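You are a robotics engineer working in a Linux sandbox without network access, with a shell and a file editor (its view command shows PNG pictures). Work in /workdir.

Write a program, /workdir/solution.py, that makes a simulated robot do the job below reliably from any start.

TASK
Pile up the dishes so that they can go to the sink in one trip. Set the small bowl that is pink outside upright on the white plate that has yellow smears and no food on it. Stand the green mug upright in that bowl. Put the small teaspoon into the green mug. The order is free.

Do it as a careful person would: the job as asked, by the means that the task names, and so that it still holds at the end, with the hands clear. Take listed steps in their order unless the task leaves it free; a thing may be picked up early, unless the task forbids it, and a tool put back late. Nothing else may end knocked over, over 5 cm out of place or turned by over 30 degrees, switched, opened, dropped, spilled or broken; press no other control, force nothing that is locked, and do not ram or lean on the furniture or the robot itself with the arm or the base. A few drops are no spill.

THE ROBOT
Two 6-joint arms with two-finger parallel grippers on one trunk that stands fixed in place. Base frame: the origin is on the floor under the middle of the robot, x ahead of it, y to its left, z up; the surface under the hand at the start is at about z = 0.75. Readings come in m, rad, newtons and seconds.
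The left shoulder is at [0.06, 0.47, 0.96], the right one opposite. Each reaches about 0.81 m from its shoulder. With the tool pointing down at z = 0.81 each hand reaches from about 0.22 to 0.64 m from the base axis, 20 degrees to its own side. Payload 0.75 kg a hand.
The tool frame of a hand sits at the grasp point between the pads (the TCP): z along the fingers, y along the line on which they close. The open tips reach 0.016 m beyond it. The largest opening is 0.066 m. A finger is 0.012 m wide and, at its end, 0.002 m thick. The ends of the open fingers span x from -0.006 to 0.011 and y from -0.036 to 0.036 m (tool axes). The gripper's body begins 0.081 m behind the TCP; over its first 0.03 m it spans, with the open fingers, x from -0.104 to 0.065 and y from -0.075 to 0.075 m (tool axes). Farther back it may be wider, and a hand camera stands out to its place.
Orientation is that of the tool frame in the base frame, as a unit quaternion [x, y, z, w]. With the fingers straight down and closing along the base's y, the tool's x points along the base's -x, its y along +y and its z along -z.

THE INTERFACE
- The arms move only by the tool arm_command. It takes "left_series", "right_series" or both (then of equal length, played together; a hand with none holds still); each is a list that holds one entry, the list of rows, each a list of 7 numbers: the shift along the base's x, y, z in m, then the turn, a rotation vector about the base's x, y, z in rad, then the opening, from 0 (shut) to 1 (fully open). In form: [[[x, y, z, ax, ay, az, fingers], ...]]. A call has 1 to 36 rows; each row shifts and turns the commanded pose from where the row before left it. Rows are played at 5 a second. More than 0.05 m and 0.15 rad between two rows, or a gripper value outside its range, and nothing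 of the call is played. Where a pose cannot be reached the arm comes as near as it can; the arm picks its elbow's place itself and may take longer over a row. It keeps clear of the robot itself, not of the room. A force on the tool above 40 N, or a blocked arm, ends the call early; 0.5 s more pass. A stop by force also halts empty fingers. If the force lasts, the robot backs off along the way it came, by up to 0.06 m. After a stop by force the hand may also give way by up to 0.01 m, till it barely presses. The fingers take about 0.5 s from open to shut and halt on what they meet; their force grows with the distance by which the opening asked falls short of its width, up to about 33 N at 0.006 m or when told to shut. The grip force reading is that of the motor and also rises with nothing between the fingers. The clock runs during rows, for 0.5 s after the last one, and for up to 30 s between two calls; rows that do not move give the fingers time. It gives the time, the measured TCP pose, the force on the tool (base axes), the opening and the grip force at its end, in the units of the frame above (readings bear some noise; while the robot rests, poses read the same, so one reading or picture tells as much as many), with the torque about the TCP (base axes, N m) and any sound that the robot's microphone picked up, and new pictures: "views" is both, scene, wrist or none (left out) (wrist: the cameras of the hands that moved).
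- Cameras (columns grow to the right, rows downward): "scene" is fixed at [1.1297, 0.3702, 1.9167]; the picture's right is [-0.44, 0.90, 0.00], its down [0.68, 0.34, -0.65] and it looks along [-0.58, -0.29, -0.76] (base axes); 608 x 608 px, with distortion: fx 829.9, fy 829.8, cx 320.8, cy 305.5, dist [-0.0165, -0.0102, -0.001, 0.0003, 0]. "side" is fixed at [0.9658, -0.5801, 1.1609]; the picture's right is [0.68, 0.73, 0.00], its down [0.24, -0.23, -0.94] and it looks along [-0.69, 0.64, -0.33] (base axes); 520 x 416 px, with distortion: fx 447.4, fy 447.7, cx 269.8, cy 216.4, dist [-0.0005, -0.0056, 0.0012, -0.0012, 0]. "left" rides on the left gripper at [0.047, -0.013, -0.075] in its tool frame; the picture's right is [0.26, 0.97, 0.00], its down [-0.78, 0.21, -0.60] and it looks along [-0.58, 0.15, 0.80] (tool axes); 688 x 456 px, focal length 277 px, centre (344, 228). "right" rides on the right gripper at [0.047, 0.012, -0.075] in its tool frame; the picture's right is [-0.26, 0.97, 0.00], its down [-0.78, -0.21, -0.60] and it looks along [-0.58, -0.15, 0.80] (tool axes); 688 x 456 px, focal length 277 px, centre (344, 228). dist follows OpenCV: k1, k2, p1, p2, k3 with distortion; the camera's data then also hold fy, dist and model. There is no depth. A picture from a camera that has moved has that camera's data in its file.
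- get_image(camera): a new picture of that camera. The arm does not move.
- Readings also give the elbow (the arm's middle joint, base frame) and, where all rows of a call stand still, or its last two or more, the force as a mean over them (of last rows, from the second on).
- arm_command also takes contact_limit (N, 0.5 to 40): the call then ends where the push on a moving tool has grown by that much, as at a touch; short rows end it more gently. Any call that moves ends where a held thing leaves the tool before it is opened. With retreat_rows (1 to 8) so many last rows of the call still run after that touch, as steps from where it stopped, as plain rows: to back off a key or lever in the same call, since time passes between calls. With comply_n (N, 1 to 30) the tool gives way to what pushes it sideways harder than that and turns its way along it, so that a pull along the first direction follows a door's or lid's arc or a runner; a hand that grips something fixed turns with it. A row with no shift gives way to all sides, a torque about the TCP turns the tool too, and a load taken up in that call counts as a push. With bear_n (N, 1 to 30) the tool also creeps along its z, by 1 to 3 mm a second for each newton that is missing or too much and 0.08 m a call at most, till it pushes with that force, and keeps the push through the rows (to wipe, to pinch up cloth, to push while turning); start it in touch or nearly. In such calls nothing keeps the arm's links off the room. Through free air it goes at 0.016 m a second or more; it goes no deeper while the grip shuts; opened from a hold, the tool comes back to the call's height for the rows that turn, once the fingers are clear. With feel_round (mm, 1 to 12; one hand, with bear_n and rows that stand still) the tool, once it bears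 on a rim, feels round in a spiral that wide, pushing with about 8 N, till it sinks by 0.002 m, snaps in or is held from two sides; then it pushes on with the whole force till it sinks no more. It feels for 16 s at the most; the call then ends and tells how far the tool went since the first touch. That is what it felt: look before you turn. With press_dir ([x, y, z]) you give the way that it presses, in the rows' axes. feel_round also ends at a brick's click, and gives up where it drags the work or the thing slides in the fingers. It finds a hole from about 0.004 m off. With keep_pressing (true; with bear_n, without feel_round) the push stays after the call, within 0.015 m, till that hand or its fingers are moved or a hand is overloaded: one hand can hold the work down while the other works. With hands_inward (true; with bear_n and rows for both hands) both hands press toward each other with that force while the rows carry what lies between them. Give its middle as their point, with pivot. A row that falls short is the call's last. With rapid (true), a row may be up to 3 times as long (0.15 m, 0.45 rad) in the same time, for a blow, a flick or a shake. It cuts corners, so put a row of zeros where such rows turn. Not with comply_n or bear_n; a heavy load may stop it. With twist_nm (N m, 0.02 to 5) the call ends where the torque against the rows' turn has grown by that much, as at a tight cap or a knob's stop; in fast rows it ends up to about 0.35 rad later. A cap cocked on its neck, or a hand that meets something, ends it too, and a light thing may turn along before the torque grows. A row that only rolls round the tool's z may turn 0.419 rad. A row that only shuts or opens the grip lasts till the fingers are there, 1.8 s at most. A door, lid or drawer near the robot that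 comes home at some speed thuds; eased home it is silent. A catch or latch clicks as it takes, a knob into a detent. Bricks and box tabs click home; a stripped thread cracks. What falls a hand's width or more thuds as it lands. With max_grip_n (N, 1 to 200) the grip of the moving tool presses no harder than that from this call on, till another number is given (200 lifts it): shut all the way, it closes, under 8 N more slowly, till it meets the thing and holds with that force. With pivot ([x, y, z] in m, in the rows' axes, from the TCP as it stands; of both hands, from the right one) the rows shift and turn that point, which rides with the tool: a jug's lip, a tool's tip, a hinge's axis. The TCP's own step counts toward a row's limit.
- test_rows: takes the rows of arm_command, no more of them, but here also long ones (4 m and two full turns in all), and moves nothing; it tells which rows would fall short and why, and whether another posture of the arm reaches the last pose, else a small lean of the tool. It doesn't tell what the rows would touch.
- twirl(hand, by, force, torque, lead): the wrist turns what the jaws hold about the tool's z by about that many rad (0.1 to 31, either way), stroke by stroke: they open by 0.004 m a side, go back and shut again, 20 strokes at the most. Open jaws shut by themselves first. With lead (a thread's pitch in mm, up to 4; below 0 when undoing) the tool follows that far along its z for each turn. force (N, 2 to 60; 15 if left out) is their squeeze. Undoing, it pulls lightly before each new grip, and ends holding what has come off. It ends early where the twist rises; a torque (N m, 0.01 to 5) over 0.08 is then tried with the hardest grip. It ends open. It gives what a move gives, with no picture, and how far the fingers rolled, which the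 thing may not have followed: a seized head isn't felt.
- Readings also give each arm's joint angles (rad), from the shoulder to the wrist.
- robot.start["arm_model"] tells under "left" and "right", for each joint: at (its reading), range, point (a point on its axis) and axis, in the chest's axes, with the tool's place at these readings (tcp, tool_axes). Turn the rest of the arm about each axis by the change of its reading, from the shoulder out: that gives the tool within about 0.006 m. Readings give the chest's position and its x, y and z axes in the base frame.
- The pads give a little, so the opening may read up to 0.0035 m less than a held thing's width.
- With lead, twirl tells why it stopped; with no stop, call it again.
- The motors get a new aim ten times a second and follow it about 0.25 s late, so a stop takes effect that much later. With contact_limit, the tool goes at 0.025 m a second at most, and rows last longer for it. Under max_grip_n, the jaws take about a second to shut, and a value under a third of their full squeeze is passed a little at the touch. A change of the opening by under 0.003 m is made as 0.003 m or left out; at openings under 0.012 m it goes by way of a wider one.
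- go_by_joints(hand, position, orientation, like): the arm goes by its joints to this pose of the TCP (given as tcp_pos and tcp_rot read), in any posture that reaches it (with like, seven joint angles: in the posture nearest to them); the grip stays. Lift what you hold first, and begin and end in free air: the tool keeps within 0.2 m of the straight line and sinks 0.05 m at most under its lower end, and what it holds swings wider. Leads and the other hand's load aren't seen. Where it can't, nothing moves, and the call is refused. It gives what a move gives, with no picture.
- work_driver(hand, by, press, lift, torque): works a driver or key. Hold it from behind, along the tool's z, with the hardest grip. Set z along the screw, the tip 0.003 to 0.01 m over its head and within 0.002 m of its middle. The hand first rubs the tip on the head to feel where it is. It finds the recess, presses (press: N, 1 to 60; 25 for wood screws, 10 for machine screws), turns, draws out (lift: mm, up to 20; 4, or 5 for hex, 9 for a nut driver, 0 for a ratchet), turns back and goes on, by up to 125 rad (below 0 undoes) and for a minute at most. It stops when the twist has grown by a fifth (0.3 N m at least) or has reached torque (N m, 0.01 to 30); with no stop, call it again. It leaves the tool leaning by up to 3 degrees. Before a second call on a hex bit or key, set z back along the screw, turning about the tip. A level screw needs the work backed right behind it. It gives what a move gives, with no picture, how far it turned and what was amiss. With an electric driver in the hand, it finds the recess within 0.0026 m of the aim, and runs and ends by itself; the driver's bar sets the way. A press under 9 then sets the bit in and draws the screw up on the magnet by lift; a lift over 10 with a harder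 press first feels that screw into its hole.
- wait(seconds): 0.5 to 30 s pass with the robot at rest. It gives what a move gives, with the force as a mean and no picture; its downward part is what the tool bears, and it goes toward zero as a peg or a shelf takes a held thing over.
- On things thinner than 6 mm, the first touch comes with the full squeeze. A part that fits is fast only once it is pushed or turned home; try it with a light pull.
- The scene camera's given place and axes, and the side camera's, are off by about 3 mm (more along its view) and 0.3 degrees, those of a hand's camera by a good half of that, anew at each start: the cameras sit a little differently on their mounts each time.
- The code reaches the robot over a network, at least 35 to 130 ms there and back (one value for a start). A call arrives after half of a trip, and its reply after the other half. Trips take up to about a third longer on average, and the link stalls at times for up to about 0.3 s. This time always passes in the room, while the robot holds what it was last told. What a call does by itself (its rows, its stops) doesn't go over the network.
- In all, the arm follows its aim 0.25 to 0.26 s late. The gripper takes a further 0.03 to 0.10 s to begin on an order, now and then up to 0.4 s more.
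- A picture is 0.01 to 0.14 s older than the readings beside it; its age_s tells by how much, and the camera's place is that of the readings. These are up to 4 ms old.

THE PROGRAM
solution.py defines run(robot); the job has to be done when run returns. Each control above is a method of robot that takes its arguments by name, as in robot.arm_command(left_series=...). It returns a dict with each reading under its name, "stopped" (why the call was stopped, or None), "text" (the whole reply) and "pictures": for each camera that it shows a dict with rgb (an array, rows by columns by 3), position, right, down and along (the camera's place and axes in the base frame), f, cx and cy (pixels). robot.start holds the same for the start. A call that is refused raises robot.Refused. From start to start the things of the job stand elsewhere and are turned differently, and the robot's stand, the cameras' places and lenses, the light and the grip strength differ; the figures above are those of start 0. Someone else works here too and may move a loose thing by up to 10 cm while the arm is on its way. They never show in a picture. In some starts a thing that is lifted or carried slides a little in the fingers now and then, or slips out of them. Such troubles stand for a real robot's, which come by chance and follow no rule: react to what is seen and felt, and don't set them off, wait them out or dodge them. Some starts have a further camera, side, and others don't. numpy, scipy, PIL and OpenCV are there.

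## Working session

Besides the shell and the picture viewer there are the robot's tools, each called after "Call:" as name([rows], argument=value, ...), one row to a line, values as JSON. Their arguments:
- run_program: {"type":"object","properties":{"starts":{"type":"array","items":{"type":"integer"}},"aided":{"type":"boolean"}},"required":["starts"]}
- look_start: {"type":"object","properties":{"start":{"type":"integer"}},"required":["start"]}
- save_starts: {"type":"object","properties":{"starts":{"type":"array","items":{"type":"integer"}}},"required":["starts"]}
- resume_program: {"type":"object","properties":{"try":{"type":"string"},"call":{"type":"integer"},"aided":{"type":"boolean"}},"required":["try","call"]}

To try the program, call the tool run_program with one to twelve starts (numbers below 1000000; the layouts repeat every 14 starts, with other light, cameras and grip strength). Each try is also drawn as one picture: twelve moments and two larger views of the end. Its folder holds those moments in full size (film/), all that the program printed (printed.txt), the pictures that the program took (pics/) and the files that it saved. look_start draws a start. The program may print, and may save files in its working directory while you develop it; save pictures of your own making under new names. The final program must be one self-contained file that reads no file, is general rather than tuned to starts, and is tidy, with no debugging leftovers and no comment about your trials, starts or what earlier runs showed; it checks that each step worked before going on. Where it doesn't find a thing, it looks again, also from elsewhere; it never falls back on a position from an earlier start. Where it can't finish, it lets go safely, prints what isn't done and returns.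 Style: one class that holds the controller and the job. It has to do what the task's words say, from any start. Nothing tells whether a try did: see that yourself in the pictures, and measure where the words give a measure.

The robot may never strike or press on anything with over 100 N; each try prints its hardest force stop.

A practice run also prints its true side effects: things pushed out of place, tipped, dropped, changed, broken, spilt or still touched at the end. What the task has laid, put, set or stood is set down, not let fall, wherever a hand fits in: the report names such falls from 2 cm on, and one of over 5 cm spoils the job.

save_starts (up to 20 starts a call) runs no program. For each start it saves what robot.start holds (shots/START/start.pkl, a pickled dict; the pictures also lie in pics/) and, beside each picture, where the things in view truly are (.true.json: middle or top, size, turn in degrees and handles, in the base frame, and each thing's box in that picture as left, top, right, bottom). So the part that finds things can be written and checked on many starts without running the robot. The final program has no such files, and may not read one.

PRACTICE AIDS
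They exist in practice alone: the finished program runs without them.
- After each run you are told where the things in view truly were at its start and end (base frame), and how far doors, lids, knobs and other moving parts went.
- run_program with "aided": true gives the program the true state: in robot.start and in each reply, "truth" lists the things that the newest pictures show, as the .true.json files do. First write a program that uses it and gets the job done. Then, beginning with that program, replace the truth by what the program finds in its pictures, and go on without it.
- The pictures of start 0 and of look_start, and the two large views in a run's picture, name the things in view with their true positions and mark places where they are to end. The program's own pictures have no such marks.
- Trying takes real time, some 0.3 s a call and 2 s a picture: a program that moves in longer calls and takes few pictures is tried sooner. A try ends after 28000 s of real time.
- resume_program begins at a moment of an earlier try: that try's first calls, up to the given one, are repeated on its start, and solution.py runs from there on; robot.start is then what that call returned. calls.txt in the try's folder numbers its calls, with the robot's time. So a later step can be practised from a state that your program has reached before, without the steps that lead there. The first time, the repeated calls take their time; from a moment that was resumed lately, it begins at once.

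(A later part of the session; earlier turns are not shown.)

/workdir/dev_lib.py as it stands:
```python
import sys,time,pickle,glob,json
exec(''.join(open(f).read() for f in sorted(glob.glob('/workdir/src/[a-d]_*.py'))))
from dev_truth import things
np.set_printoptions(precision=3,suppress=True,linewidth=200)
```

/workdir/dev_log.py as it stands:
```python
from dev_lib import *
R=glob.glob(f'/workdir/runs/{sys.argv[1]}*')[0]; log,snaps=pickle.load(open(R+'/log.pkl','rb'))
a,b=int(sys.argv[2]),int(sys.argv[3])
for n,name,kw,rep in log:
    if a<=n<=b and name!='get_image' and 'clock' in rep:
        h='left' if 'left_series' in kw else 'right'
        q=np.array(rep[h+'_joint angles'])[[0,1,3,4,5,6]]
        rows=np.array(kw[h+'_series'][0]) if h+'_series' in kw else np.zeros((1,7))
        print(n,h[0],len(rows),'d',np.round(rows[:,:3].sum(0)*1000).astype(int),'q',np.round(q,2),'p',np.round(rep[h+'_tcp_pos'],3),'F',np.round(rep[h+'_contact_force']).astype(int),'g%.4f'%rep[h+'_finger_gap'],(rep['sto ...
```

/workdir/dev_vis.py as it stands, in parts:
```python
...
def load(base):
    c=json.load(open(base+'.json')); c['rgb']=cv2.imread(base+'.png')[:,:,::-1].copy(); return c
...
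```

```bash
cd /workdir && python dev_log.py 017_start92 46 146 | cut -c1-125; python - <<'E'
import pickle
log,_=pickle.load(open('/workdir/runs/017_start92/log.pkl','rb'))
for e in log:
    if e[0] in (58,78): print(e[3]['stopped']); print(e[3]['text'][:200])
E
```

```text
46 r 4 d [-30  38  48] q [ 0.62  0.85  0.95  0.38  0.52 -0.43] p [ 0.609 -0.029  0.913] F [26 17 -3] g0.0418 
49 r 9 d [ 17  22 -38] q [ 0.64  0.99  0.72  0.32  0.6  -0.35] p [ 0.624 -0.007  0.901] F [-19 -14   2] g0.0418 
52 r 4 d [  2   2 -14] q [ 0.64  1.02  0.72  0.34  0.56 -0.37] p [ 0.627 -0.004  0.89 ] F [-1 -2  5] g0.0418 
53 r 11 d [ -1  -4 -49] q [ 0.64  1.07  0.76  0.36  0.48 -0.4 ] p [ 0.625 -0.007  0.844] F [-15 -10   4] g0.0418 
56 r 5 d [0 0 0] q [ 0.64  1.07  0.76  0.35  0.48 -0.4 ] p [ 0.626 -0.008  0.844] F [ 2 -1  7] g0.0083 
57 r 7 d [ 3  2 55] q [ 0.64  1.07  0.74  0.32  0.53 -0.36] p [ 0.624 -0.01   0.846] F [ 16  11 -12] g0.0077 
58 r 5 d [ 1  0 19] q [ 0.64  1.07  0.74  0.33  0.54 -0.37] p [ 0.623 -0.009  0.848] F [ 7  6 -1] g0.0077 stopped in row 5 (
59 r 5 d [ 5  4 54] q [ 0.64  1.06  0.75  0.31  0.53 -0.35] p [ 0.622 -0.009  0.846] F [-6 -4 -1] g0.0077 stopped in row 4 (
60 r 5 d [ 9  2 58] q [ 0.64  1.03  0.72  0.31  0.54 -0.35] p [ 0.63  -0.006  0.88 ] F [-10  -7   0] g0.0000 stopped in row 5
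61 r 2 d [0 0 0] q [ 0.64  1.03  0.72  0.31  0.54 -0.35] p [ 0.63  -0.006  0.88 ] F [-9 -6  0] g0.0000 
62 r 5 d [0 0 0] q [ 0.64  1.03  0.72  0.31  0.54 -0.35] p [ 0.63  -0.007  0.879] F [-13  -9  -2] g0.0301 
63 r 12 d [ 0  1 87] q [ 0.64  1.    0.59  0.24  0.68 -0.27] p [ 0.633 -0.006  0.942] F [ 1  0 -9] g0.0301 
64 r 30 d [-388 -466  121] q [ 0.01 -0.56  1.93  0.    1.75  0.01] p [ 0.249 -0.467  1.106] F [10  2  6] g0.0301 
66 r 26 d [ 353  459 -181] q [ 0.66  0.85  0.95  0.32  0.52 -0.34] p [ 0.597 -0.013  0.916] F [-20 -14   2] g0.0419 
69 r 11 d [ 21  22 -20] q [ 0.67  1.03  0.66  0.24  0.61 -0.26] p [0.618 0.009 0.896] F [-26 -20   0] g0.0419 
72 r 3 d [  0   1 -14] q [ 0.67  1.04  0.68  0.26  0.57 -0.27] p [0.618 0.012 0.887] F [5 5 6] g0.0419 
73 r 11 d [  2  -2 -41] q [ 0.67  1.09  0.73  0.31  0.48 -0.33] p [0.617 0.011 0.845] F [4 5 5] g0.0419 
76 r 5 d [0 0 0] q [ 0.67  1.09  0.73  0.3   0.48 -0.32] p [0.619 0.009 0.844] F [11  8  6] g0.0085 
77 r 7 d [ 3  2 56] q [ 0.67  1.09  0.71  0.27  0.53 -0.28] p [0.616 0.007 0.847] F [ 11   8 -14] g0.0077 
78 r 5 d [ 4 -2 18] q [ 0.67  1.09  0.7   0.28  0.54 -0.29] p [0.618 0.007 0.85 ] F [-2  0 -1] g0.0077 stopped in row 5 (
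79 r 5 d [ 3  4 52] q [ 0.68  1.09  0.69  0.27  0.54 -0.29] p [0.616 0.01  0.854] F [ 2  3 -1] g0.0077 stopped in row 5 (
80 r 5 d [ 7 -3 49] q [ 0.67  1.09  0.7   0.28  0.54 -0.29] p [0.617 0.006 0.85 ] F [10  8 -2] g0.0077 stopped in row 5 (
81 r 5 d [ 4  4 53] q [ 0.67  1.08  0.69  0.27  0.54 -0.28] p [0.618 0.009 0.856] F [ 7  5 -1] g0.0077 stopped in row 5 (
82 r 5 d [ 5 -1 46] q [ 0.67  1.08  0.71  0.28  0.53 -0.29] p [0.617 0.005 0.847] F [-7 -4 -1] g0.0077 stopped in row 4 (
83 r 5 d [ 4  6 54] q [ 0.67  1.08  0.69  0.27  0.55 -0.28] p [0.618 0.009 0.858] F [ 4  3 -2] g0.0077 stopped in row 5 (
84 r 5 d [ 5  0 44] q [ 0.67  1.08  0.7   0.28  0.54 -0.29] p [0.619 0.007 0.856] F [4 3 0] g0.0077 stopped in row 5 (
85 r 4 d [ 2  4 46] q [ 0.67  1.08  0.7   0.28  0.54 -0.28] p [0.617 0.008 0.854] F [ 3  3 -2] g0.0077 stopped in row 4 (
86 r 2 d [0 0 0] q [ 0.67  1.08  0.7   0.28  0.54 -0.28] p [0.616 0.008 0.853] F [0 3 0] g0.0077 
87 r 6 d [ 2  3 67] q [ 0.67  1.08  0.65  0.24  0.61 -0.24] p [0.616 0.008 0.867] F [ 12   9 -17] g0.0077 
90 r 3 d [ -3  -2 -35] q [ 0.67  1.08  0.65  0.24  0.61 -0.24] p [0.616 0.008 0.866] F [-12  -9  -2] g0.0077 stopped in row 2
91 r 2 d [0 2 4] q [ 0.67  1.08  0.65  0.24  0.61 -0.24] p [0.616 0.008 0.866] F [ 3  4 -1] g0.0077 
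92 r 3 d [ 0  0 -4] q [ 0.67  1.08  0.66  0.24  0.6  -0.24] p [0.617 0.009 0.867] F [10  7  0] g0.0077 
93 r 3 d [ 0  0 -4] q [ 0.67  1.08  0.66  0.25  0.59 -0.24] p [0.616 0.009 0.865] F [0 0 1] g0.0077 
94 r 3 d [ 0  0 -4] q [ 0.67  1.08  0.68  0.25  0.57 -0.25] p [0.615 0.008 0.86 ] F [10  7  2] g0.0077 
95 r 2 d [ 0  0 -4] q [ 0.67  1.08  0.69  0.26  0.56 -0.25] p [0.616 0.009 0.858] F [7 6 1] g0.0077 
96 r 2 d [ 0  0 -4] q [ 0.68  1.09  0.69  0.26  0.56 -0.26] p [0.615 0.009 0.852] F [-26 -18   0] g0.0077 
97 r 2 d [ 0  0 -4] q [ 0.68  1.09  0.69  0.26  0.55 -0.26] p [0.616 0.009 0.852] F [7 5 2] g0.0077 
98 r 2 d [ 0  0 -4] q [ 0.68  1.1   0.69  0.26  0.55 -0.26] p [0.615 0.009 0.847] F [-25 -20   2] g0.0077 
99 r 2 d [ 0  0 -4] q [ 0.68  1.1   0.69  0.27  0.53 -0.27] p [0.616 0.01  0.847] F [6 5 4] g0.0077 
100 r 2 d [ 0  0 -4] q [ 0.68  1.1   0.69  0.27  0.53 -0.27] p [0.617 0.01  0.847] F [ 0 -1  5] g0.0077 
101 r 1 d [0 0 8] q [ 0.68  1.1   0.69  0.27  0.53 -0.27] p [0.616 0.011 0.847] F [2 2 0] g0.0077 
102 r 5 d [0 0 0] q [ 0.68  1.1   0.69  0.27  0.53 -0.27] p [0.616 0.011 0.847] F [9 8 0] g0.0308 
103 r 12 d [ 2  1 81] q [ 0.68  1.05  0.59  0.22  0.67 -0.21] p [0.619 0.011 0.903] F [21 16 -5] g0.0308 
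104 r 31 d [-373 -485  159] q [-0.   -0.55  1.94  0.    1.74 -0.  ] p [ 0.251 -0.471  1.103] F [10  2  6] g0.0308 
106 r 26 d [ 347  457 -177] q [0.61 0.85 0.94 0.6  0.62 2.41] p [ 0.592 -0.017  0.918] F [-21 -15   2] g0.0418 
109 r 8 d [ 15  26 -21] q [0.64 1.01 0.72 0.53 0.63 2.47] p [0.608 0.009 0.897] F [-25 -17   2] g0.0418 
112 r 3 d [  0   1 -12] q [0.64 1.03 0.72 0.57 0.62 2.43] p [0.608 0.012 0.887] F [3 2 6] g0.0418 
113 r 10 d [  3  -5 -39] q [0.63 1.08 0.76 0.65 0.54 2.34] p [0.609 0.009 0.85 ] F [-1  0  6] g0.0418 
116 r 5 d [0 0 0] q [0.63 1.08 0.76 0.65 0.54 2.34] p [0.612 0.007 0.849] F [-14 -10   5] g0.0077 
117 r 7 d [ 2  2 55] q [0.63 1.06 0.76 0.62 0.57 2.38] p [0.607 0.005 0.852] F [10  8  0] g0.0063 stopped in row 7 (
118 r 6 d [ 9  2 57] q [0.62 1.05 0.73 0.59 0.59 2.41] p [0.614 0.004 0.868] F [  2   1 -14] g0.0061 
121 r 21 d [-117  -86   11] q [0.62 1.05 0.74 0.58 0.62 2.41] p [0.607 0.003 0.861] F [-21 -13  -2] g0.0061 stopped in row 10
122 r 19 d [-125 -100   57] q [0.62 1.05 0.75 0.59 0.62 2.4 ] p [ 0.608 -0.     0.859] F [-16 -10  -1] g0.0061 stopped in row
123 r 19 d [-123  -95   59] q [0.62 1.05 0.75 0.59 0.62 2.4 ] p [ 0.607 -0.001  0.858] F [-5 -3 -1] g0.0061 stopped in row 5 
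124 r 19 d [-122  -95   60] q [0.62 1.05 0.74 0.58 0.62 2.4 ] p [ 0.61  -0.002  0.86 ] F [-1  0 -1] g0.0061 stopped in row 5 
125 r 19 d [-116  -86   57] q [0.62 1.05 0.75 0.59 0.62 2.4 ] p [0.606 0.001 0.859] F [ 8  6 -1] g0.0061 stopped in row 5 (
126 r 19 d [-123  -96   59] q [0.62 1.05 0.76 0.59 0.62 2.4 ] p [ 0.604 -0.002  0.852] F [-21 -14  -1] g0.0061 stopped in row
127 r 19 d [-110  -86   63] q [0.62 1.05 0.76 0.59 0.62 2.4 ] p [ 0.607 -0.001  0.859] F [7 5 0] g0.0061 stopped in row 5 (
128 r 19 d [-113  -88   58] q [0.62 1.04 0.78 0.6  0.61 2.38] p [ 0.606 -0.004  0.852] F [-9 -5 -1] g0.0061 stopped in row 6 
129 r 2 d [0 0 0] q [0.62 1.04 0.78 0.6  0.61 2.38] p [ 0.606 -0.004  0.852] F [-7 -4 -2] g0.0061 
130 r 6 d [ 5  0 66] q [0.61 1.04 0.73 0.54 0.68 2.46] p [ 0.608 -0.007  0.865] F [ 25  18 -17] g0.0061 
133 r 11 d [  0  17 -17] q [0.65 1.08 0.7  0.42 0.6  2.63] p [0.608 0.007 0.85 ] F [-5 -4  2] g0.0059 
134 r 5 d [11 -2 52] q [0.65 1.08 0.69 0.42 0.59 2.64] p [0.614 0.007 0.86 ] F [ 10   8 -11] g0.0059 
135 r 4 d [-3 -2  9] q [0.65 1.08 0.69 0.41 0.6  2.64] p [0.613 0.006 0.858] F [6 4 0] g0.0059 stopped in row 4 (
136 r 4 d [ 3  2 49] q [0.65 1.08 0.69 0.41 0.6  2.65] p [0.613 0.007 0.861] F [7 5 0] g0.0059 stopped in row 4 (
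137 r 4 d [ 3  1 47] q [0.65 1.08 0.69 0.41 0.6  2.65] p [0.613 0.006 0.859] F [ 9  5 -1] g0.0059 stopped in row 3 (
138 r 4 d [ 3  1 48] q [0.65 1.07 0.68 0.42 0.62 2.64] p [0.612 0.006 0.863] F [ 28  20 -12] g0.0059 
139 r 3 d [ 2  0 12] q [0.65 1.07 0.72 0.42 0.59 2.63] p [0.611 0.004 0.851] F [23 18 -4] g0.0059 
142 r 6 d [ 1  5 24] q [0.65 1.07 0.66 0.4  0.64 2.66] p [0.613 0.007 0.87 ] F [ -5  -5 -10] g0.0059 
145 r 5 d [ -2  -4 -41] q [0.65 1.07 0.68 0.43 0.61 2.62] p [0.612 0.009 0.865] F [-2 -1  2] g0.0059 
146 r 2 d [ 2  0 -1] q [0.65 1.09 0.67 0.43 0.61 2.62] p [0.613 0.008 0.86 ] F [-28 -19  -1] g0.0059 
stopped in row 5 (right hand): the force on the tool passed its limit at 40 N (the readings are from after the stop); the commanded pose is now the measured one
clock: 82.6
left_tcp_pos: [0.249, 0.4697, 1.0973]
left_tcp_rot: [0.0, 1.0, 0.001, 0.003]
left_contact_force: [0.8, -0.1, 0.4]
left_wrist_torque: [-0.02, 0.04, 0.01]
left_finger_gap: 0.0661
left_finger
stopped in row 5 (right hand): the force on the tool passed its limit at 40 N (the readings are from after the stop); the commanded pose is now the measured one
clock: 120.5
left_tcp_pos: [0.2485, 0.47, 1.0976]
left_tcp_rot: [0.0, 1.0, 0.001, 0.004]
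left_contact_force: [-0.2, 0.2, 0.6]
left_wrist_torque: [-0.04, 0.01, 0.03]
left_finger_gap: 0.0661
left_finger
```

```bash
cd /workdir; wc -l src/*.py; cat build.sh; cat src/a_head.py
```

```text
  125 src/a_head.py
  509 src/b_vision.py
  185 src/c_arms.py
  705 src/d_job.py
   53 src/y_exp.py
  117 src/z_dev.py
 1694 total
#!/bin/sh
cd /workdir
case "$1" in
final) cat src/[a-d]_*.py > solution.py;;
exp) cat src/[a-d]_*.py src/z_dev.py src/y_exp.py > solution.py;;
*) cat src/[a-d]_*.py src/z_dev.py > solution.py;;
esac
python -c "import ast;ast.parse(open('solution.py').read())" && wc -l solution.py
"""Pile up the dishes: the pink bowl on the smeared plate, the green mug in the
bowl, the teaspoon in the mug.

Poses are 4x4 matrices in the base frame. A thing's frame has its origin under
its middle, z up, and x toward the mug's handle or the spoon's head.
"""
from contextlib import suppress
from types import SimpleNamespace

import cv2
import numpy as np
from scipy.linalg import block_diag
from scipy.ndimage import map_coordinates
from scipy.spatial.transform import Rotation

TABLE = 0.75
HANDS = ('left', 'right')
UP = np.array([0.0, 0.0, 1.0])
WORK_AREA = ((0.14, 0.86), (-0.66, 0.56))
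SPOON_AREA = ((0.22, 0.8), (-0.55, 0.5))
LEVEL = (0.01, 0.01, 1e-5, 1e-5, 1e-5, 1e-5)

# The round things. Going outward over the rim, at radius `ring` and height
# `rim`, the picture turns to `colour`. `wall` lists heights and radii of the
# coloured outside.
ROUND = {
    'plate': SimpleNamespace(colour='dark', ring=0.0905, rim=0.0245, radius=0.0925, height=0.028, floor=0.005, wall=None),
    'bowl': SimpleNamespace(colour='pink', ring=0.0655, rim=0.0605, radius=0.0675, height=0.062, floor=0.018, wall=np.array(
        [[0.008, 0.031], [0.014, 0.040], [0.022, 0.048], [0.030, 0.055], [0.040, 0.061], [0.050, 0.065], [0.061, 0.067]])),
    'mug': SimpleNamespace(colour='green', ring=0.0363, rim=0.0935, radius=0.039, height=0.095, floor=0.010, wall=np.array(
        [[0.003, 0.038], [0.030, 0.038], [0.050, 0.038], [0.065, 0.038], [0.080, 0.038], [0.093, 0.038]])),
    'cup': SimpleNamespace(colour='dark', ring=0.038, rim=0.091, radius=0.042, height=0.095, wall=None),
}
# The teaspoon as it lies: place along it, half width and height.
SPOON = np.array([[-0.070, 0.0, 0.004], [-0.069, 0.003, 0.004], [-0.066, 0.0045, 0.004], [-0.060, 0.0047, 0.004],
                  [-0.045, 0.004, 0.005], [-0.010, 0.0028, 0.009], [0.016, 0.002, 0.013], [0.022, 0.003, 0.012],
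                  [0.027, 0.008, 0.011], [0.034, 0.0125, 0.010], [0.045, 0.0145, 0.009], [0.057, 0.012, 0.009],
                  [0.066, 0.007, 0.010], [0.070, 0.0, 0.010]])
SPOON_HEAD = np.array([0.045, 0.0, 0.009])
# The middle of the mug's handle, as distance from the axis and height.
HANDLE = np.array([[0.046, 0.082], [0.056, 0.080], [0.065, 0.073], [0.071, 0.062],
                   [0.071, 0.050], [0.065, 0.039], [0.056, 0.032], [0.046, 0.029]])


# ------------------------------------------------------------------ geometry

def pose(position=(0.0, 0.0, 0.0), rotation=None):
    """Poses from positions and rotation matrices; both may be stacks."""
    position = np.asarray(position, float)
    rotation = np.eye(3) if rotation is None else np.asarray(rotation, float)
    out = np.zeros(np.broadcast_shapes(position.shape[:-1], rotation.shape[:-2]) + (4, 4))
    out[..., :3, :3], out[..., :3, 3], out[..., 3, 3] = rotation, position, 1.0
    return out


def turn(vector):
    """Rotation matrices from rotation vectors."""
    vector = np.asarray(vector, float)
    return Rotation.from_rotvec(vector.reshape(-1, 3)).as_matrix().reshape(vector.shape + (3,))


def about(axis, angle):
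    """Rotation matrices about 'x', 'y' or 'z'."""
    return turn(np.asarray(angle, float)[..., None] * np.eye(3)['xyz'.index(axis)])


def turn_between(first, second):
    """The rotation vector, in base axes, that leads from one pose to another."""
    return Rotation.from_matrix(second[..., :3, :3] @ np.swapaxes(first[..., :3, :3], -1, -2)).as_rotvec()


def nudged(frame, change):
    """A pose shifted by change[:3] and turned about its origin by change[3:]."""
    change = np.asarray(change, float)
    return pose(frame[..., :3, 3] + change[..., :3], turn(change[..., 3:]) @ frame[..., :3, :3])


def stepped(change):
    """Poses from shifts and from turns about x, then y, then z."""
    return pose(change[..., :3], about('z', change[..., 5]) @ about('y', change[..., 4]) @ about('x', change[..., 3]))


def shifted(frame, shift):
    return pose(frame[..., :3, 3] + shift, frame[..., :3, :3])


def placed(frame, points):
    """Points of a frame (or of a stack of frames) in base coordinates."""
    return points @ np.swapaxes(frame[..., :3, :3], -1, -2) + frame[..., None, :3, 3]


def unit(vector):
    return vector / (np.linalg.norm(vector, axis=-1, keepdims=True) + 1e-12)


def heading(angle):
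    angle = np.asarray(angle, float)
    return np.stack([np.cos(angle), np.sin(angle), np.zeros_like(angle)], -1)


def grid(*axes):
    """All combinations of the given values, one per row."""
    return np.stack(np.meshgrid(*axes, indexing='ij'), -1).reshape(-1, len(axes))


def circle(count):
    return np.arange(count) * 2 * np.pi / count


def tilt_of(frame):
    return np.degrees(np.arccos(np.clip(frame[2, 2], -1, 1)))


def yaw_of(frame):
    return np.arctan2(frame[1, 0], frame[0, 0])


def levelled(frame, height=TABLE):
    return pose((*frame[:2, 3], height), about('z', yaw_of(frame)))


def apart(first, second):
    """Level distance between the origins of two poses."""
    return np.linalg.norm(first[..., :2, 3] - second[..., :2, 3], axis=-1)
```

```bash
cd /workdir; cat src/c_arms.py
```

```text
# ---------------------------------------------------------------------- arms

SHOULDER = {'left': np.array([0.06, 0.47, 0.96]), 'right': np.array([0.06, -0.47, 0.96])}
UPPER_ARM, FOREARM, HAND, FULL_GAP = np.array([0.0595, 0.0, 0.3]), 0.3, 0.2, 0.066
CAMERA = np.array([0.047, 0.0, -0.075])
PARKED = np.array([0.0, -0.55, 1.95, 0.0, 1.74, 0.0])


def forward(hand, joints):
    """Tool poses from the angles of waist, shoulder, elbow, forearm, wrist and hand."""
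    waist, shoulder, elbow, roll, wrist, spin = np.moveaxis(joints, -1, 0)
    forearm = about('z', waist) @ about('y', shoulder + elbow)
    tool = forearm @ about('z', roll) @ about('y', wrist) @ about('z', spin)
    return pose(SHOULDER[hand] + about('z', waist) @ about('y', shoulder) @ UPPER_ARM
                + FOREARM * forearm[..., 2] + HAND * tool[..., 2], tool)


def inverse(hand, tools):
    """Joint angles for tool poses, with the elbow up and the wrist bent down."""
    x, y, z = np.moveaxis(tools[..., :3, 3] - HAND * tools[..., :3, 2] - SHOULDER[hand], -1, 0)
    upper = np.linalg.norm(UPPER_ARM)
    span = np.clip(np.sqrt(x * x + y * y + z * z), 0.05, upper + FOREARM - 0.001)
    waist, slope = np.arctan2(y, x), np.arctan2(np.hypot(x, y), z)
    shoulder = (slope - np.arccos((upper ** 2 + span ** 2 - FOREARM ** 2) / (2 * upper * span))
                - np.arctan2(UPPER_ARM[0], UPPER_ARM[2]))
    forearm = slope + np.arccos((FOREARM ** 2 + span ** 2 - upper ** 2) / (2 * FOREARM * span))
    rest = np.swapaxes(about('z', waist) @ about('y', forearm), -1, -2) @ tools[..., :3, :3]
    return np.stack([waist, shoulder, forearm - shoulder, np.arctan2(rest[..., 1, 2], rest[..., 0, 2]),
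                     np.arccos(np.clip(rest[..., 2, 2], -1, 1)), np.arctan2(rest[..., 2, 1], -rest[..., 2, 0])], -1)


def wrist_reach(joints):
    """Level distance of the wrist from the shoulder."""
    shoulder, elbow = joints[..., 1], joints[..., 2]
    return UPPER_ARM[0] * np.cos(shoulder) + UPPER_ARM[2] * np.sin(shoulder) + FOREARM * np.sin(shoulder + elbow)


def strain(joints):
    """How near postures come to the arm's limits: 0 is easy, 1 is the most to be planned for."""
    waist, shoulder, elbow, roll, wrist, spin = np.moveaxis(joints, -1, 0)
    measures = ((np.abs(waist), 1.3, 1.7), (shoulder, 1.05, 1.18), (elbow, 0.8, 0.42), (np.abs(roll), 2.0, 2.7),
                (wrist, 0.6, 0.28), (wrist, 1.85, 2.05), (np.abs(spin), 2.3, 2.8), (wrist_reach(joints), 0.24, 0.17))
    return np.max([(value - easy) / (most - easy) for value, easy, most in measures], 0).clip(0)


def stretch(joints):
    """0 for a bent arm, 1 and more for one so straight that it is clumsy and its friction reads as a large force."""
    return np.maximum(1.0 - joints[..., 2], 0.0) / 0.4


def lead(joints, sliding):
    """How far the motors' aim lies beyond the joints, against sag and against
    friction in the way (-1 to 1) in which each joint last slid."""
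    reach = wrist_reach(joints)
    beyond = np.array([0.004, 0.002, 0.005, 0.003, 0.003, 0.003]) * sliding
    beyond[..., 1] += reach * (0.028 * sliding[..., 1] - 0.05)
    return beyond


def paced(hand, path, speed):
    """A joint path cut into steps of up to `speed` metres that begin and end gently."""
    steps = np.maximum(np.linalg.norm(np.diff(forward(hand, path)[:, :3, 3], axis=0), axis=1),
                       0.25 * np.abs(np.diff(path, axis=0)).max(1))
    way = np.r_[0.0, np.cumsum(steps * (1 + stretch(path[1:]) ** 2))]
    time = np.linspace(0, 1, int(1.5 * way[-1] / speed) + 3)
    return np.stack([np.interp(way[-1] * time ** 2 * (3 - 2 * time), way, joint) for joint in path.T], -1)


def straight(start, goal, count=12):
    """Poses on the straight way from one pose to another."""
    change = np.r_[goal[:3, 3] - start[:3, 3], turn_between(start, goal)]
    return nudged(start, np.linspace(0, 1, count)[:, None] * change)


# ------------------------------------------------------------ room and grasps

# The hand as points of the tool frame: its body with camera and wrist, and its fingers.
BODY = np.r_[grid(np.linspace(-0.104, 0.065, 5), np.linspace(-0.075, 0.075, 5), [-0.081]),
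             grid((-0.104, 0.075), (-0.075, 0.075), [-0.115]), grid([0.06], (-0.03, 0.03), [-0.062]),
             grid((-0.05, 0.05), (-0.05, 0.05), [-0.2])]
FINGERS = np.r_[grid((-0.007, 0.007), (-0.025, 0.025), [0.016]), grid((-0.013, 0.013), (-0.036, 0.036), [-0.02]),
                grid((-0.02, 0.02), (-0.05, 0.05), [-0.055])]
TIPS = grid((-0.004, 0.004), (-0.5, 0.5), [0.016])
# Obstacles are upright cylinders: x, y, radius and height of the top.
TABLE_TOP = np.array([[0.0, 0.0, 9.0, TABLE]])
MAST = np.array([[0.0, 0.0, 0.07, 2.0]])
SUPPORT = {'bowl': 'plate', 'mug': 'bowl', 'spoon': 'mug'}
# The mug's handle reaches over the bowl's rim, so the mug stands off the bowl's middle.
MUG_SEAT = pose((-0.0112, 0.0, 0.0))
MOST_MOVES = 12
HOLDING_GAP, ROLLED_GAP = 0.0007, 0.003
WIDEST_HOLD = {'bowl': 0.018, 'mug': 0.018, 'spoon': 0.034}
HOVER = {'bowl': 0.05, 'mug': 0.05, 'spoon': 0.028}
SLIDE = {'bowl': 0.005, 'mug': 0.011}
OPEN_GAP = {'bowl': 0.05, 'mug': 0.042, 'spoon': 0.042}


def cylinders(name, frame):
    """A thing as obstacles."""
    if name == 'spoon':
        parts = np.array([[along, 0.0, 0.014, 0.012] for along in (-0.06, -0.03, 0.0, 0.03, 0.058)])
    else:
        parts = np.array([[0.0, 0.0, ROUND[name].height, ROUND[name].radius]] + [[0.06, 0.0, 0.088, 0.018]] * (name == 'mug'))
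    tops = placed(frame, parts[:, :3])
    return np.c_[tops[:, :2], parts[:, 3], tops[:, 2]]


def underside(name):
    """Points of a thing that meet an obstacle first."""
    if name == 'spoon':
        return spoon_points(SPOON[:, 0], (-1, 1))
    wall = wall_points(name, 14)[0].reshape(14, -1, 3)[:, ::3].reshape(-1, 3)
    return np.r_[wall, np.insert(HANDLE[3:], 1, 0.0, axis=1)] if name == 'mug' else wall


def gaps(points, obstacles):
    """How far points lie beside and above each obstacle."""
    beside = np.hypot(points[..., None, 0] - obstacles[:, 0], points[..., None, 1] - obstacles[:, 1]) - obstacles[:, 2]
    return beside, points[..., None, 2] - obstacles[:, 3]


def clearance(points, obstacles):
    return np.maximum(*gaps(points, obstacles)).min((-2, -1))


def rise_over(points, obstacles, margin):
    """How far each set of points has to rise to clear the obstacles by a margin."""
    beside, above = gaps(points, obstacles)
    return np.where(beside < margin, margin - above, 0.0).max((-2, -1)).clip(0)


def ramped(rises, positions, slope=1.5):
    """Rises along a way, begun and ended early enough to be taken at a slope."""
    way = np.r_[0.0, np.cumsum(np.linalg.norm(np.diff(positions, axis=0), axis=1))]
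    return (rises - slope * np.abs(way[:, None] - way)).max(1)


def grasps(name):
    """Ways to pinch a thing: tool poses in its frame before and after the fingers shut, and what each costs."""
    down = pose(rotation=about('y', np.pi))
    if name == 'spoon':
        # The light spoon turns into line with pads that come at it askew.
        along, skew, pitch, flip = grid((-0.054, -0.042, -0.028, -0.005, 0.045), np.radians(np.arange(-45, 46, 15)),
                                        np.radians(np.arange(-45, 46, 9)), (0.0, np.pi)).T
        pinch = pose(along[:, None] * (1, 0, 0) + 0.002 * UP)
        tools = pose(rotation=about('y', pitch) @ about('z', flip)) @ down @ pose((0.0, 0.0, -0.016))
        place = np.interp(along, (-0.054, -0.042, -0.028, -0.005, 0.045), (1.0, 0.0, 0.6, 1.0, 5.0))
        risks = (pitch / 0.8) ** 2 + (skew / 0.55) ** 2 * np.where(along > -0.02, 4, 1) + place
        return pinch @ pose(rotation=about('z', skew)) @ tools, pinch @ tools, risks
    slants = np.radians([10, 20, 30, 35, 40, 45, 50, 54])
    side, pitch, flip = grid(circle(24) if name == 'bowl' else circle(24)[4:-3], np.r_[0, slants, -slants], (0.0, np.pi)).T
    # The more the fingers slant along the curved wall, the less deep they can lie flat on it.
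    lean, deepest = (np.radians(20), 0.014) if name == 'bowl' else (0.0, 0.02)
    depth = np.minimum(deepest, np.interp(np.degrees(np.abs(pitch)), (25, 40, 50, 55), (0.02, 0.013, 0.007, 0.005)))
    rim = pose((ROUND[name].radius - 0.002, 0.0, ROUND[name].height), about('y', lean) @ about('z', np.pi / 2))
    tools = pose(rotation=about('z', side)) @ rim @ pose(-depth[:, None] * UP, about('y', pitch) @ about('z', flip)) @ down
    return tools, tools, (pitch / 0.7) ** 2 + (pitch / 0.7) ** 8


def overlap(name, hold):
    """How far the fingertips reach down over a dish's rim."""
    return ROUND[name].height - placed(hold, TIPS * (1, 0, 1))[:, 2].mean() if name in ROUND else 0.0


def raised(tools, distance):
    """Tool poses moved upward within the plane between the pads."""
    closing = tools[..., :3, 1]
    return shifted(tools, distance * unit(UP - closing * closing[..., 2:]))


def standing_off(tools):
    """Where the hand stands to look at what it is about to take or has let go."""
    return shifted(raised(tools, 0.03), -0.04 * tools[..., :3, 2])


def resting_poses(name, support):
    """The poses in which a thing may be left on or in its support."""
    turns = pose(support[:3, 3] + ROUND[SUPPORT[name]].floor * support[:3, 2], about('z', circle(24)))
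    if name != 'spoon':
        return turns @ MUG_SEAT if name == 'mug' else turns
    leans = np.radians([-18, 18])
    head_down = pose(np.c_[0.016 * np.sign(leans), 0 * leans, 0 * leans], about('y', np.pi / 2 - leans))
    return (turns[:, None] @ head_down @ pose(-SPOON[-1] * (1, 0, 1))).reshape(-1, 4, 4)
```

```bash
cd /workdir; sed -n 1,360p src/d_job.py
```

```text
# ------------------------------------------------------------------- the job

class DishPiler:
    """Sees the dishes, moves the arms and does the job.

    A step that does not go as expected raises RuntimeError; the hand then lets
    go safely and the job goes on from a fresh look at the table.
    """

    def __init__(self, robot):
        self.robot = robot
        self.joints, self.gap = {}, {}
        self.take_readings(robot.start)
        self.sliding = {hand: np.zeros(6) for hand in HANDS}
        self.beyond = {hand: lead(self.joints[hand], self.sliding[hand]) for hand in HANDS}
        self.opening = {hand: 1.0 for hand in HANDS}
        # Where each tool truly is beside its reading, how sure that is, and in which posture it was found.
        self.error = {hand: np.r_[-0.006 * UP, 0.0, 0.0, 0.0] for hand in HANDS}
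        self.doubt = {hand: np.diag(np.square([0.008] * 3 + [0.04] * 3)) for hand in HANDS}
        self.checked_at = dict(self.joints)
        self.checks = {hand: [(self.joints[hand], self.error[hand], self.doubt[hand])] for hand in HANDS}
        self.casts = {}
        self.things = {}
        self.backdrop, self.clutter = None, MAST
        self.handle_votes = np.zeros(72)
        self.held = None
        self.spoon_put = False
        self.spoon_found, self.false_spoons = None, []
        self.vain_searches, self.reseatings = 0, 0

    # ---- motion

    def take_readings(self, reply):
        for hand, side in zip(HANDS, (-1, 1)):
            self.joints[hand] = np.array(reply[hand + '_joint angles'])[[0, 1, 3, 4, 5, 6]] * (side, 1, 1, side, 1, side)
            self.gap[hand] = reply[hand + '_finger_gap']

    def tool(self, hand):
        return nudged(forward(hand, self.joints[hand]), self.error[hand])

    def solve(self, hand, tools):
        return inverse(hand, nudged(tools, -self.error[hand]))

    def send(self, hand, moves, openings=None):
        """Play rows. False if they were cut short by the friction of a stretched arm."""
        rows = np.c_[moves, np.full(len(moves), self.opening[hand]) if openings is None else openings]
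        for part in np.array_split(rows, (len(rows) + 35) // 36):
            reply = self.robot.arm_command(**{hand + '_series': [part.tolist()]})
            self.take_readings(reply)
            if reply['stopped']:
                self.beyond[hand] = np.zeros(6)
                if 'force' in reply['stopped'] and stretch(self.joints[hand]) > 0:
                    return False
                raise RuntimeError(f'the {hand} arm was stopped: {reply["stopped"]}')
        return True

    def set_gap(self, hand, gap, sink=0.0):
        """Open or shut the fingers gently, while the tool sinks by the given depth."""
        moves = np.outer((0.5, 0.5, 0.0, 0.0, 0.0), np.r_[-sink * UP, 0.0, 0.0, 0.0])
        for _ in range(3):
            self.opening[hand] = gap / FULL_GAP
            openings = np.linspace(min(self.gap[hand] / FULL_GAP, 1.0), self.opening[hand], 5)[[1, 2, 3, 4, 4]]
            if self.send(hand, moves, openings):
                return
        raise RuntimeError(f'the {hand} fingers are held up')

    def follow(self, hand, path, speed):
        """Go along a joint path, with the aim ahead of the joints by their sag and friction."""
        for _ in range(8):
            path = paced(hand, np.vstack([self.joints[hand], path]), speed)
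            sliding = [self.sliding[hand]]
            for step in np.diff(path, axis=0):
                sliding.append(np.clip(sliding[-1] + step / 0.002, -1, 1))
            beyond = np.vstack([self.beyond[hand], lead(path, np.array(sliding))[1:]])
            self.sliding[hand], self.beyond[hand] = sliding[-1], beyond[-1]
            aims = forward(hand, path + beyond)
            moves = np.c_[np.diff(aims[:, :3, 3], axis=0), turn_between(aims[:-1], aims[1:])]
            pieces = np.maximum(np.linalg.norm(moves[:, :3], axis=1) / 0.048,
                                np.linalg.norm(moves[:, 3:], axis=1) / 0.145).astype(int) + 1
            if self.send(hand, np.repeat(moves / pieces[:, None], pieces, axis=0)):
                return
            path = path[np.linalg.norm(path[:-1] - self.joints[hand], axis=1).argmin() + 1:]
        raise RuntimeError(f'the {hand} arm is held up')

    def settle(self, hand, goal, tolerance=0.003):
        tolerance += 0.003 * stretch(self.joints[hand])
        for _ in range(3):
            tool = self.tool(hand)
            if max(np.linalg.norm(goal[:3, 3] - tool[:3, 3]), 0.12 * np.linalg.norm(turn_between(tool, goal))) < tolerance:
                return
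            errors = self.solve(hand, goal) - self.joints[hand]
            self.follow(hand, self.joints[hand] + errors * (np.abs(errors) > 0.002), 0.015)

    def smooth(self, path):
        return strain(path).max() < 1.25 and np.abs(np.diff(path, axis=0)).max() < 0.6

    def glide(self, hand, goal, speed=0.015, tolerance=0.003):
        """Move the tool along a straight line."""
        path = self.solve(hand, straight(self.tool(hand), goal))
        if not self.smooth(path):
            raise RuntimeError(f'the {hand} arm cannot go straight there')
        self.follow(hand, path, speed)
        self.settle(hand, goal, tolerance)

    def travel(self, hand, goal):
        """Swing to a posture, raised by the shoulder over all that stands on the table."""
        path = np.linspace(self.joints[hand], goal, 40)
        points = np.r_[BODY, FINGERS]
        obstacles = np.r_[self.obstacles()[1:], TABLE_TOP]
        if self.held:
            points = np.r_[points, placed(self.held.pose, underside(self.held.name))]
        else:
            obstacles[-1, 3] += 0.1
        tools = forward(hand, path)
        far = (np.linalg.norm(tools[:, :3, 3] - tools[[0, -1], None, :3, 3], axis=-1).max(1) > 0.05).any()
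        lifted = path.copy()
        for _ in range(4 * far):
            tools = nudged(forward(hand, lifted), self.error[hand])
            rises = ramped(rise_over(placed(tools, points), obstacles, 0.04), tools[:, :3, 3])
            lifted[:, 1] -= rises / np.maximum(np.linalg.norm((tools[:, :3, 3] - SHOULDER[hand])[:, :2], axis=1), 0.3)
        self.follow(hand, np.vstack([lifted, goal]), 0.02 if self.held else 0.04)

    def swing(self, hand, goal):
        """Travel to a tool pose, going by the check of the hand that was made in the most similar posture."""
        joints = self.solve(hand, goal)
        self.checked_at[hand], self.error[hand], self.doubt[hand] = min(
            self.checks[hand][1:] or self.checks[hand], key=lambda check: np.linalg.norm((check[0] - joints) * (1, 1, 1, 1, 1, 0.2)))
        self.travel(hand, self.solve(hand, goal))

    def park(self, hand):
        if np.abs(self.joints[hand] - PARKED).max() > 0.1:
            self.travel(hand, PARKED)

    def land(self, hand, expected, beyond):
        """Lower the tool in short steps till it is borne, or is `beyond` the height at which it should be.
        The push that builds up is taken off again. Gives how far above that height the tool ends."""
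        heights = [self.tool(hand)[2, 3]]
        while heights[-1] > expected - beyond:
            self.follow(hand, self.solve(hand, shifted(self.tool(hand), -0.004 * UP)), 0.01)
            heights.append(self.tool(hand)[2, 3])
            steps = 2 if heights[-1] < expected + 0.007 else 4
            if len(heights) > steps and (sunk := heights[-1 - steps] - heights[-1]) < 0.0015 * steps:
                self.send(hand, np.r_[(0.004 * steps - sunk) * UP, 0.0, 0.0, 0.0][None])
                break
        return heights[-1] - expected

    # ---- seeing

    def snap(self, camera):
        view = make_view(self.robot.get_image(camera=camera)['pictures'][camera], self.casts.get(camera), camera in HANDS)
        self.casts[camera] = view.cast
        if camera in HANDS:
            view.mount = np.linalg.inv(forward(camera, self.joints[camera])) @ view.camera
            view.camera = self.tool(camera) @ view.mount
        return view

    def standing(self):
        """The round things that are not in the hand, uppermost first."""
        return {name: self.things[name] for name in ('mug', 'bowl', 'plate')
                if name in self.things and not (self.held and self.held.name == name)}

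    def stacked(self, name):
        """Whether a thing is too near the middle of its support to be beside it."""
        support = self.standing().get(SUPPORT.get(name))
        return support is not None and name in self.things and apart(self.things[name], support) < 0.085

    def uncovered(self, view, name):
        """A view without what stands or is held in front of a round thing."""
        order = ['mug', 'bowl', 'plate']
        if name == 'mug' and self.stacked(name):
            view = within_bowl(view, self.things['bowl'])
        if self.held and self.held.name in order:
            order.insert(0, order.pop(order.index(self.held.name)))
        return behind(view, {other: self.things[other] for other in order[:order.index(name)] if other in self.things})

    def freedom(self, name, spread):
        """Spreads of a standing thing's pose; a mug in the bowl may lean."""
        if name == 'mug' and self.stacked(name):
            return np.array([0.002, 0.002, 0.001, 0.04, 0.04, 1e-5])
        return np.array([spread, spread, 1e-5, 1e-5, 1e-5, 1e-5])

    def relocate(self, view, name, area, least):
        """Search an area for a round thing and note its place; False if it does not show there."""
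        view = self.uncovered(view, name)
        found = [frame for frame, score in find_round(view, name, area) if score > least]
        if name == 'plate' and not self.stacked('bowl'):
            found = [frame for frame in found for yellow, food in [plate_marks(view, frame)] if yellow > 0.02 and food < 0.1]
        if not found:
            return False
        known = self.things.get(name, found[0])
        self.things[name] = found[0] @ pose(rotation=about('z', yaw_of(known) - yaw_of(found[0])))
        if name == 'mug' and apart(known, found[0]) > (0.08 if self.stacked(name) else 0.01):
            self.handle_votes[:] = 0.0
        return True

    def seated_mug(self, *views):
        """How the mug leans in the bowl, where it can only rock about its middle,
        and whether the views clearly favour that over the pose noted so far."""
        noted = self.things['mug']
        seat = pose(self.things['bowl'][:3, 3] + ROUND['bowl'].floor * UP, about('z', yaw_of(noted))) @ MUG_SEAT
        middle = pose(ROUND['mug'].height / 2 * UP)
        views = [self.uncovered(view, 'mug') for view in views]

        def score(frames, slack):
            return sum(2 * evidence(view, 'mug', frames, slack) if view.on_hand else evidence(view, 'mug', frames, slack // 2)
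                       for view in views)

        found = best_pose(score, lambda x: nudged(seat @ middle, x) @ np.linalg.inv(middle), (0.002, 0.002, 0.001, 0.2, 0.2, 1e-5))
        return found, score(found, 4) > max(score(noted, 4) + 0.1, 0.45)

    def rest_on_support(self, view, name):
        """Slide a thing along the line of sight to the height of what it stands on, and fit it there."""
        if name == 'mug' and self.stacked(name):
            self.things[name] = self.seated_mug(view)[0]
        else:
            frame = self.things[name]
            height = TABLE + ROUND['plate'].floor * self.stacked(name)
            sight = view.camera[:3, 3] - frame[:3, 3]
            self.things[name] = shifted(frame, sight * (height - frame[2, 3]) / sight[2])
        self.things[name] = refined(self.uncovered(view, name), name, self.things[name], self.freedom(name, 0.01))[0]

    def note_handle(self, view):
        """Turn the mug's frame toward where the views so far show its handle."""
        votes = self.handle_votes + handle_evidence(view, self.things['mug'])
        best = sum(np.roll(votes, step) for step in (-1, 0, 0, 1)).argmax()
        self.handle_votes = np.roll(votes, -best)
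        self.things['mug'] = self.things['mug'] @ pose(rotation=about('z', circle(72)[best]))

    def note_spoon(self, view, area, least=0.5):
        """Note the most spoon-like thing in an area that has not turned out to be something else."""
        for frame, score in find_spoons(behind(view, self.standing(), 4), area):
            if score > least and all(np.abs(frame - false).max() > 0.15 or apart(frame, false) > 0.01 for false in self.false_spoons):
                self.things['spoon'] = self.spoon_found = frame
                return True
        return False

    def survey(self):
        """Find everything on the table with both arms out of the way."""
        for hand in HANDS:
            self.park(hand)
        view = self.snap('scene')
        for name in ('mug', 'bowl', 'plate'):
            known = self.things.get(name)
            if known is not None and self.relocate(view, name, around(known, 0.04), 0.15):
                continue
            if not self.relocate(view, name, WORK_AREA, 0.2):
                self.things.pop(name, None)
        for name in reversed(self.standing()):
            self.rest_on_support(view, name)
        if 'mug' in self.things:
            self.note_handle(view)

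        clutter, free = find_clutter(behind(view, self.standing(), 4))
        self.backdrop, self.clutter = view, np.r_[MAST, clutter]
        known = self.things.pop('spoon', None)
        if not self.note_spoon(free, SPOON_AREA) and known is not None and not self.spoon_put:
            self.note_spoon(free, around(known, 0.07), 0.2)

    def look(self, hand):
        """Fit the hand's true pose, what it holds and what stands around to the scene
        picture and the hand's own. Gives, for each camera, the round things it bears out."""
        scene, wrist = self.snap('scene'), self.snap(hand)
        read, mount = forward(hand, self.joints[hand]), wrist.mount
        moved = np.abs(self.joints[hand] - self.checked_at[hand]).max()
        doubt = self.doubt[hand] + np.diag(np.square([min(0.001 + 0.006 * moved, 0.006)] * 3
                                                     + [min(0.01 + 0.03 * moved, 0.035)] * 3))
        error, held = self.error[hand], self.held if self.held and self.held.name in ROUND else None

        background = wrist
        if held:
            downward = np.r_[-read[2, :3] * (1, 0, 1) * SLIDE[held.name], 0.0, 0.0, 0.0]
            in_hand = np.diag(np.square([0.003, 0.002, 0.003, 0.08, 0.08, 0.05])) + np.outer(downward, downward)
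            slide = searched(lambda x, slack: evidence(wrist, held.name, nudged(np.eye(4), x) @ held.pose, slack, mount),
                             np.zeros(6), in_hand)
            self.things[held.name] = nudged(read, error) @ nudged(np.eye(4), slide) @ held.pose
            background = behind(wrist, {held.name: self.things[held.name]}, 4)

        for name, frame in self.standing().items():
            if name == 'mug' and self.stacked(name) or shows(self.uncovered(scene, name), name, frame):
                continue
            if self.relocate(scene, name, around(frame, 0.13), 0.3):
                self.rest_on_support(scene, name)
        standing = self.standing()

        def agreement(errors, slack):
            cameras = nudged(read, errors) @ mount
            return sum(evidence(background, name, np.broadcast_to(frame, cameras.shape), slack, cameras)
                       for name, frame in standing.items())

        found = searched(agreement, error, doubt)
        wrist.camera = nudged(read, found) @ mount
        if 'mug' in standing and self.stacked('mug'):
            frame, favoured = self.seated_mug(scene, background)
            if favoured:
                standing['mug'] = self.things['mug'] = frame
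        names = list(standing) + ([held.name] if held else [])
        if held:
            self.things[held.name] = nudged(read, found) @ nudged(np.eye(4), slide) @ held.pose

        def sightings():
            views = [(camera, name, self.uncovered(view, name)) for camera, view in (('scene', scene), (hand, wrist)) for name in names]
            return [(camera, name, view) for camera, name, view in views if shows(view, name, self.things[name], slack=4)]

        seen = sightings()

        def state(x):
            tool = nudged(read, error + x[:6])
            frames = {name: nudged(frame, x[6 + 6 * i:12 + 6 * i]) for i, (name, frame) in enumerate(standing.items())}
            if held:
                frames[held.name] = tool @ nudged(np.eye(4), x[-6:]) @ held.pose
            return frames, {'scene': scene.camera, hand: tool @ mount}

        def drawn(x):
            frames, cameras = state(x)
            return [(view, name, frames[name], cameras[camera]) for camera, name, view in seen]

        priors = [doubt] + [np.diag(self.freedom(name, 0.003) ** 2) for name in standing] + ([in_hand] if held else [])
        x = np.r_[found - error, np.zeros(6 * len(standing)), slide if held else []]
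        if seen:
            x, covariance = fit_outlines(drawn, x, np.linalg.inv(block_diag(*priors)), (5, 4, 3, 2, 2))
            frames, cameras = state(x)
            self.things.update(frames)
            if any(camera == hand and name in standing for camera, name, _ in seen):
                self.checks[hand].append((self.joints[hand], error + x[:6], covariance[:6, :6]))
            self.checked_at[hand], self.error[hand], self.doubt[hand] = self.joints[hand], error + x[:6], covariance[:6, :6]
            if held:
                held.pose = nudged(np.eye(4), x[-6:]) @ held.pose
        wrist.camera = self.tool(hand) @ mount
        seen = sightings()
        for _, name, view in seen:
            if name == 'mug' and name in standing:
                self.note_handle(view)
        return SimpleNamespace(hand=hand, scene=scene, wrist=wrist, anywhere={name for _, name, _ in seen},
                               in_wrist={name for camera, name, _ in seen if camera == hand})

    # ---- planning

    def obstacles(self, *leave_out):
        leave_out += (self.held.name,) if self.held else ()
        return np.concatenate([self.clutter] + [cylinders(name, frame) for name, frame in self.things.items()
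                                                if name not in leave_out])

    def hold_costs(self, hand, name, frames, holds, most=1.0):
        """What it costs to hold a thing at each of these poses in each of these ways; inf where it can't be."""
        tools = frames[:, None] @ holds
        hanging = frames[:, None, 2, 0] < -0.5
        rise = 0.1 * hanging + 0.06 + 0.03 * (name == 'mug')
        stages = np.stack([tools, standing_off(tools), shifted(tools, rise[..., None] * UP)])
        joints = self.solve(hand, stages)
        strains = strain(joints).max(0)
        usable = (strains < most) & (np.ptp(joints, axis=0).max(-1) < 1.0)
        if name == 'spoon':
            usable &= ~hanging | (placed(holds, 0.016 * UP[None])[:, 0, 0] < -0.008)
        costs = np.full(usable.shape, np.inf)
        tools = tools[usable]
        fingers = self.obstacles(name, 'plate') if name == 'bowl' else self.obstacles(name)
        room = np.minimum(clearance(placed(tools, BODY), np.r_[self.obstacles(name), TABLE_TOP]),
                          clearance(placed(tools, FINGERS), fingers) + (0.025 if hanging.any() else 0.008))
```

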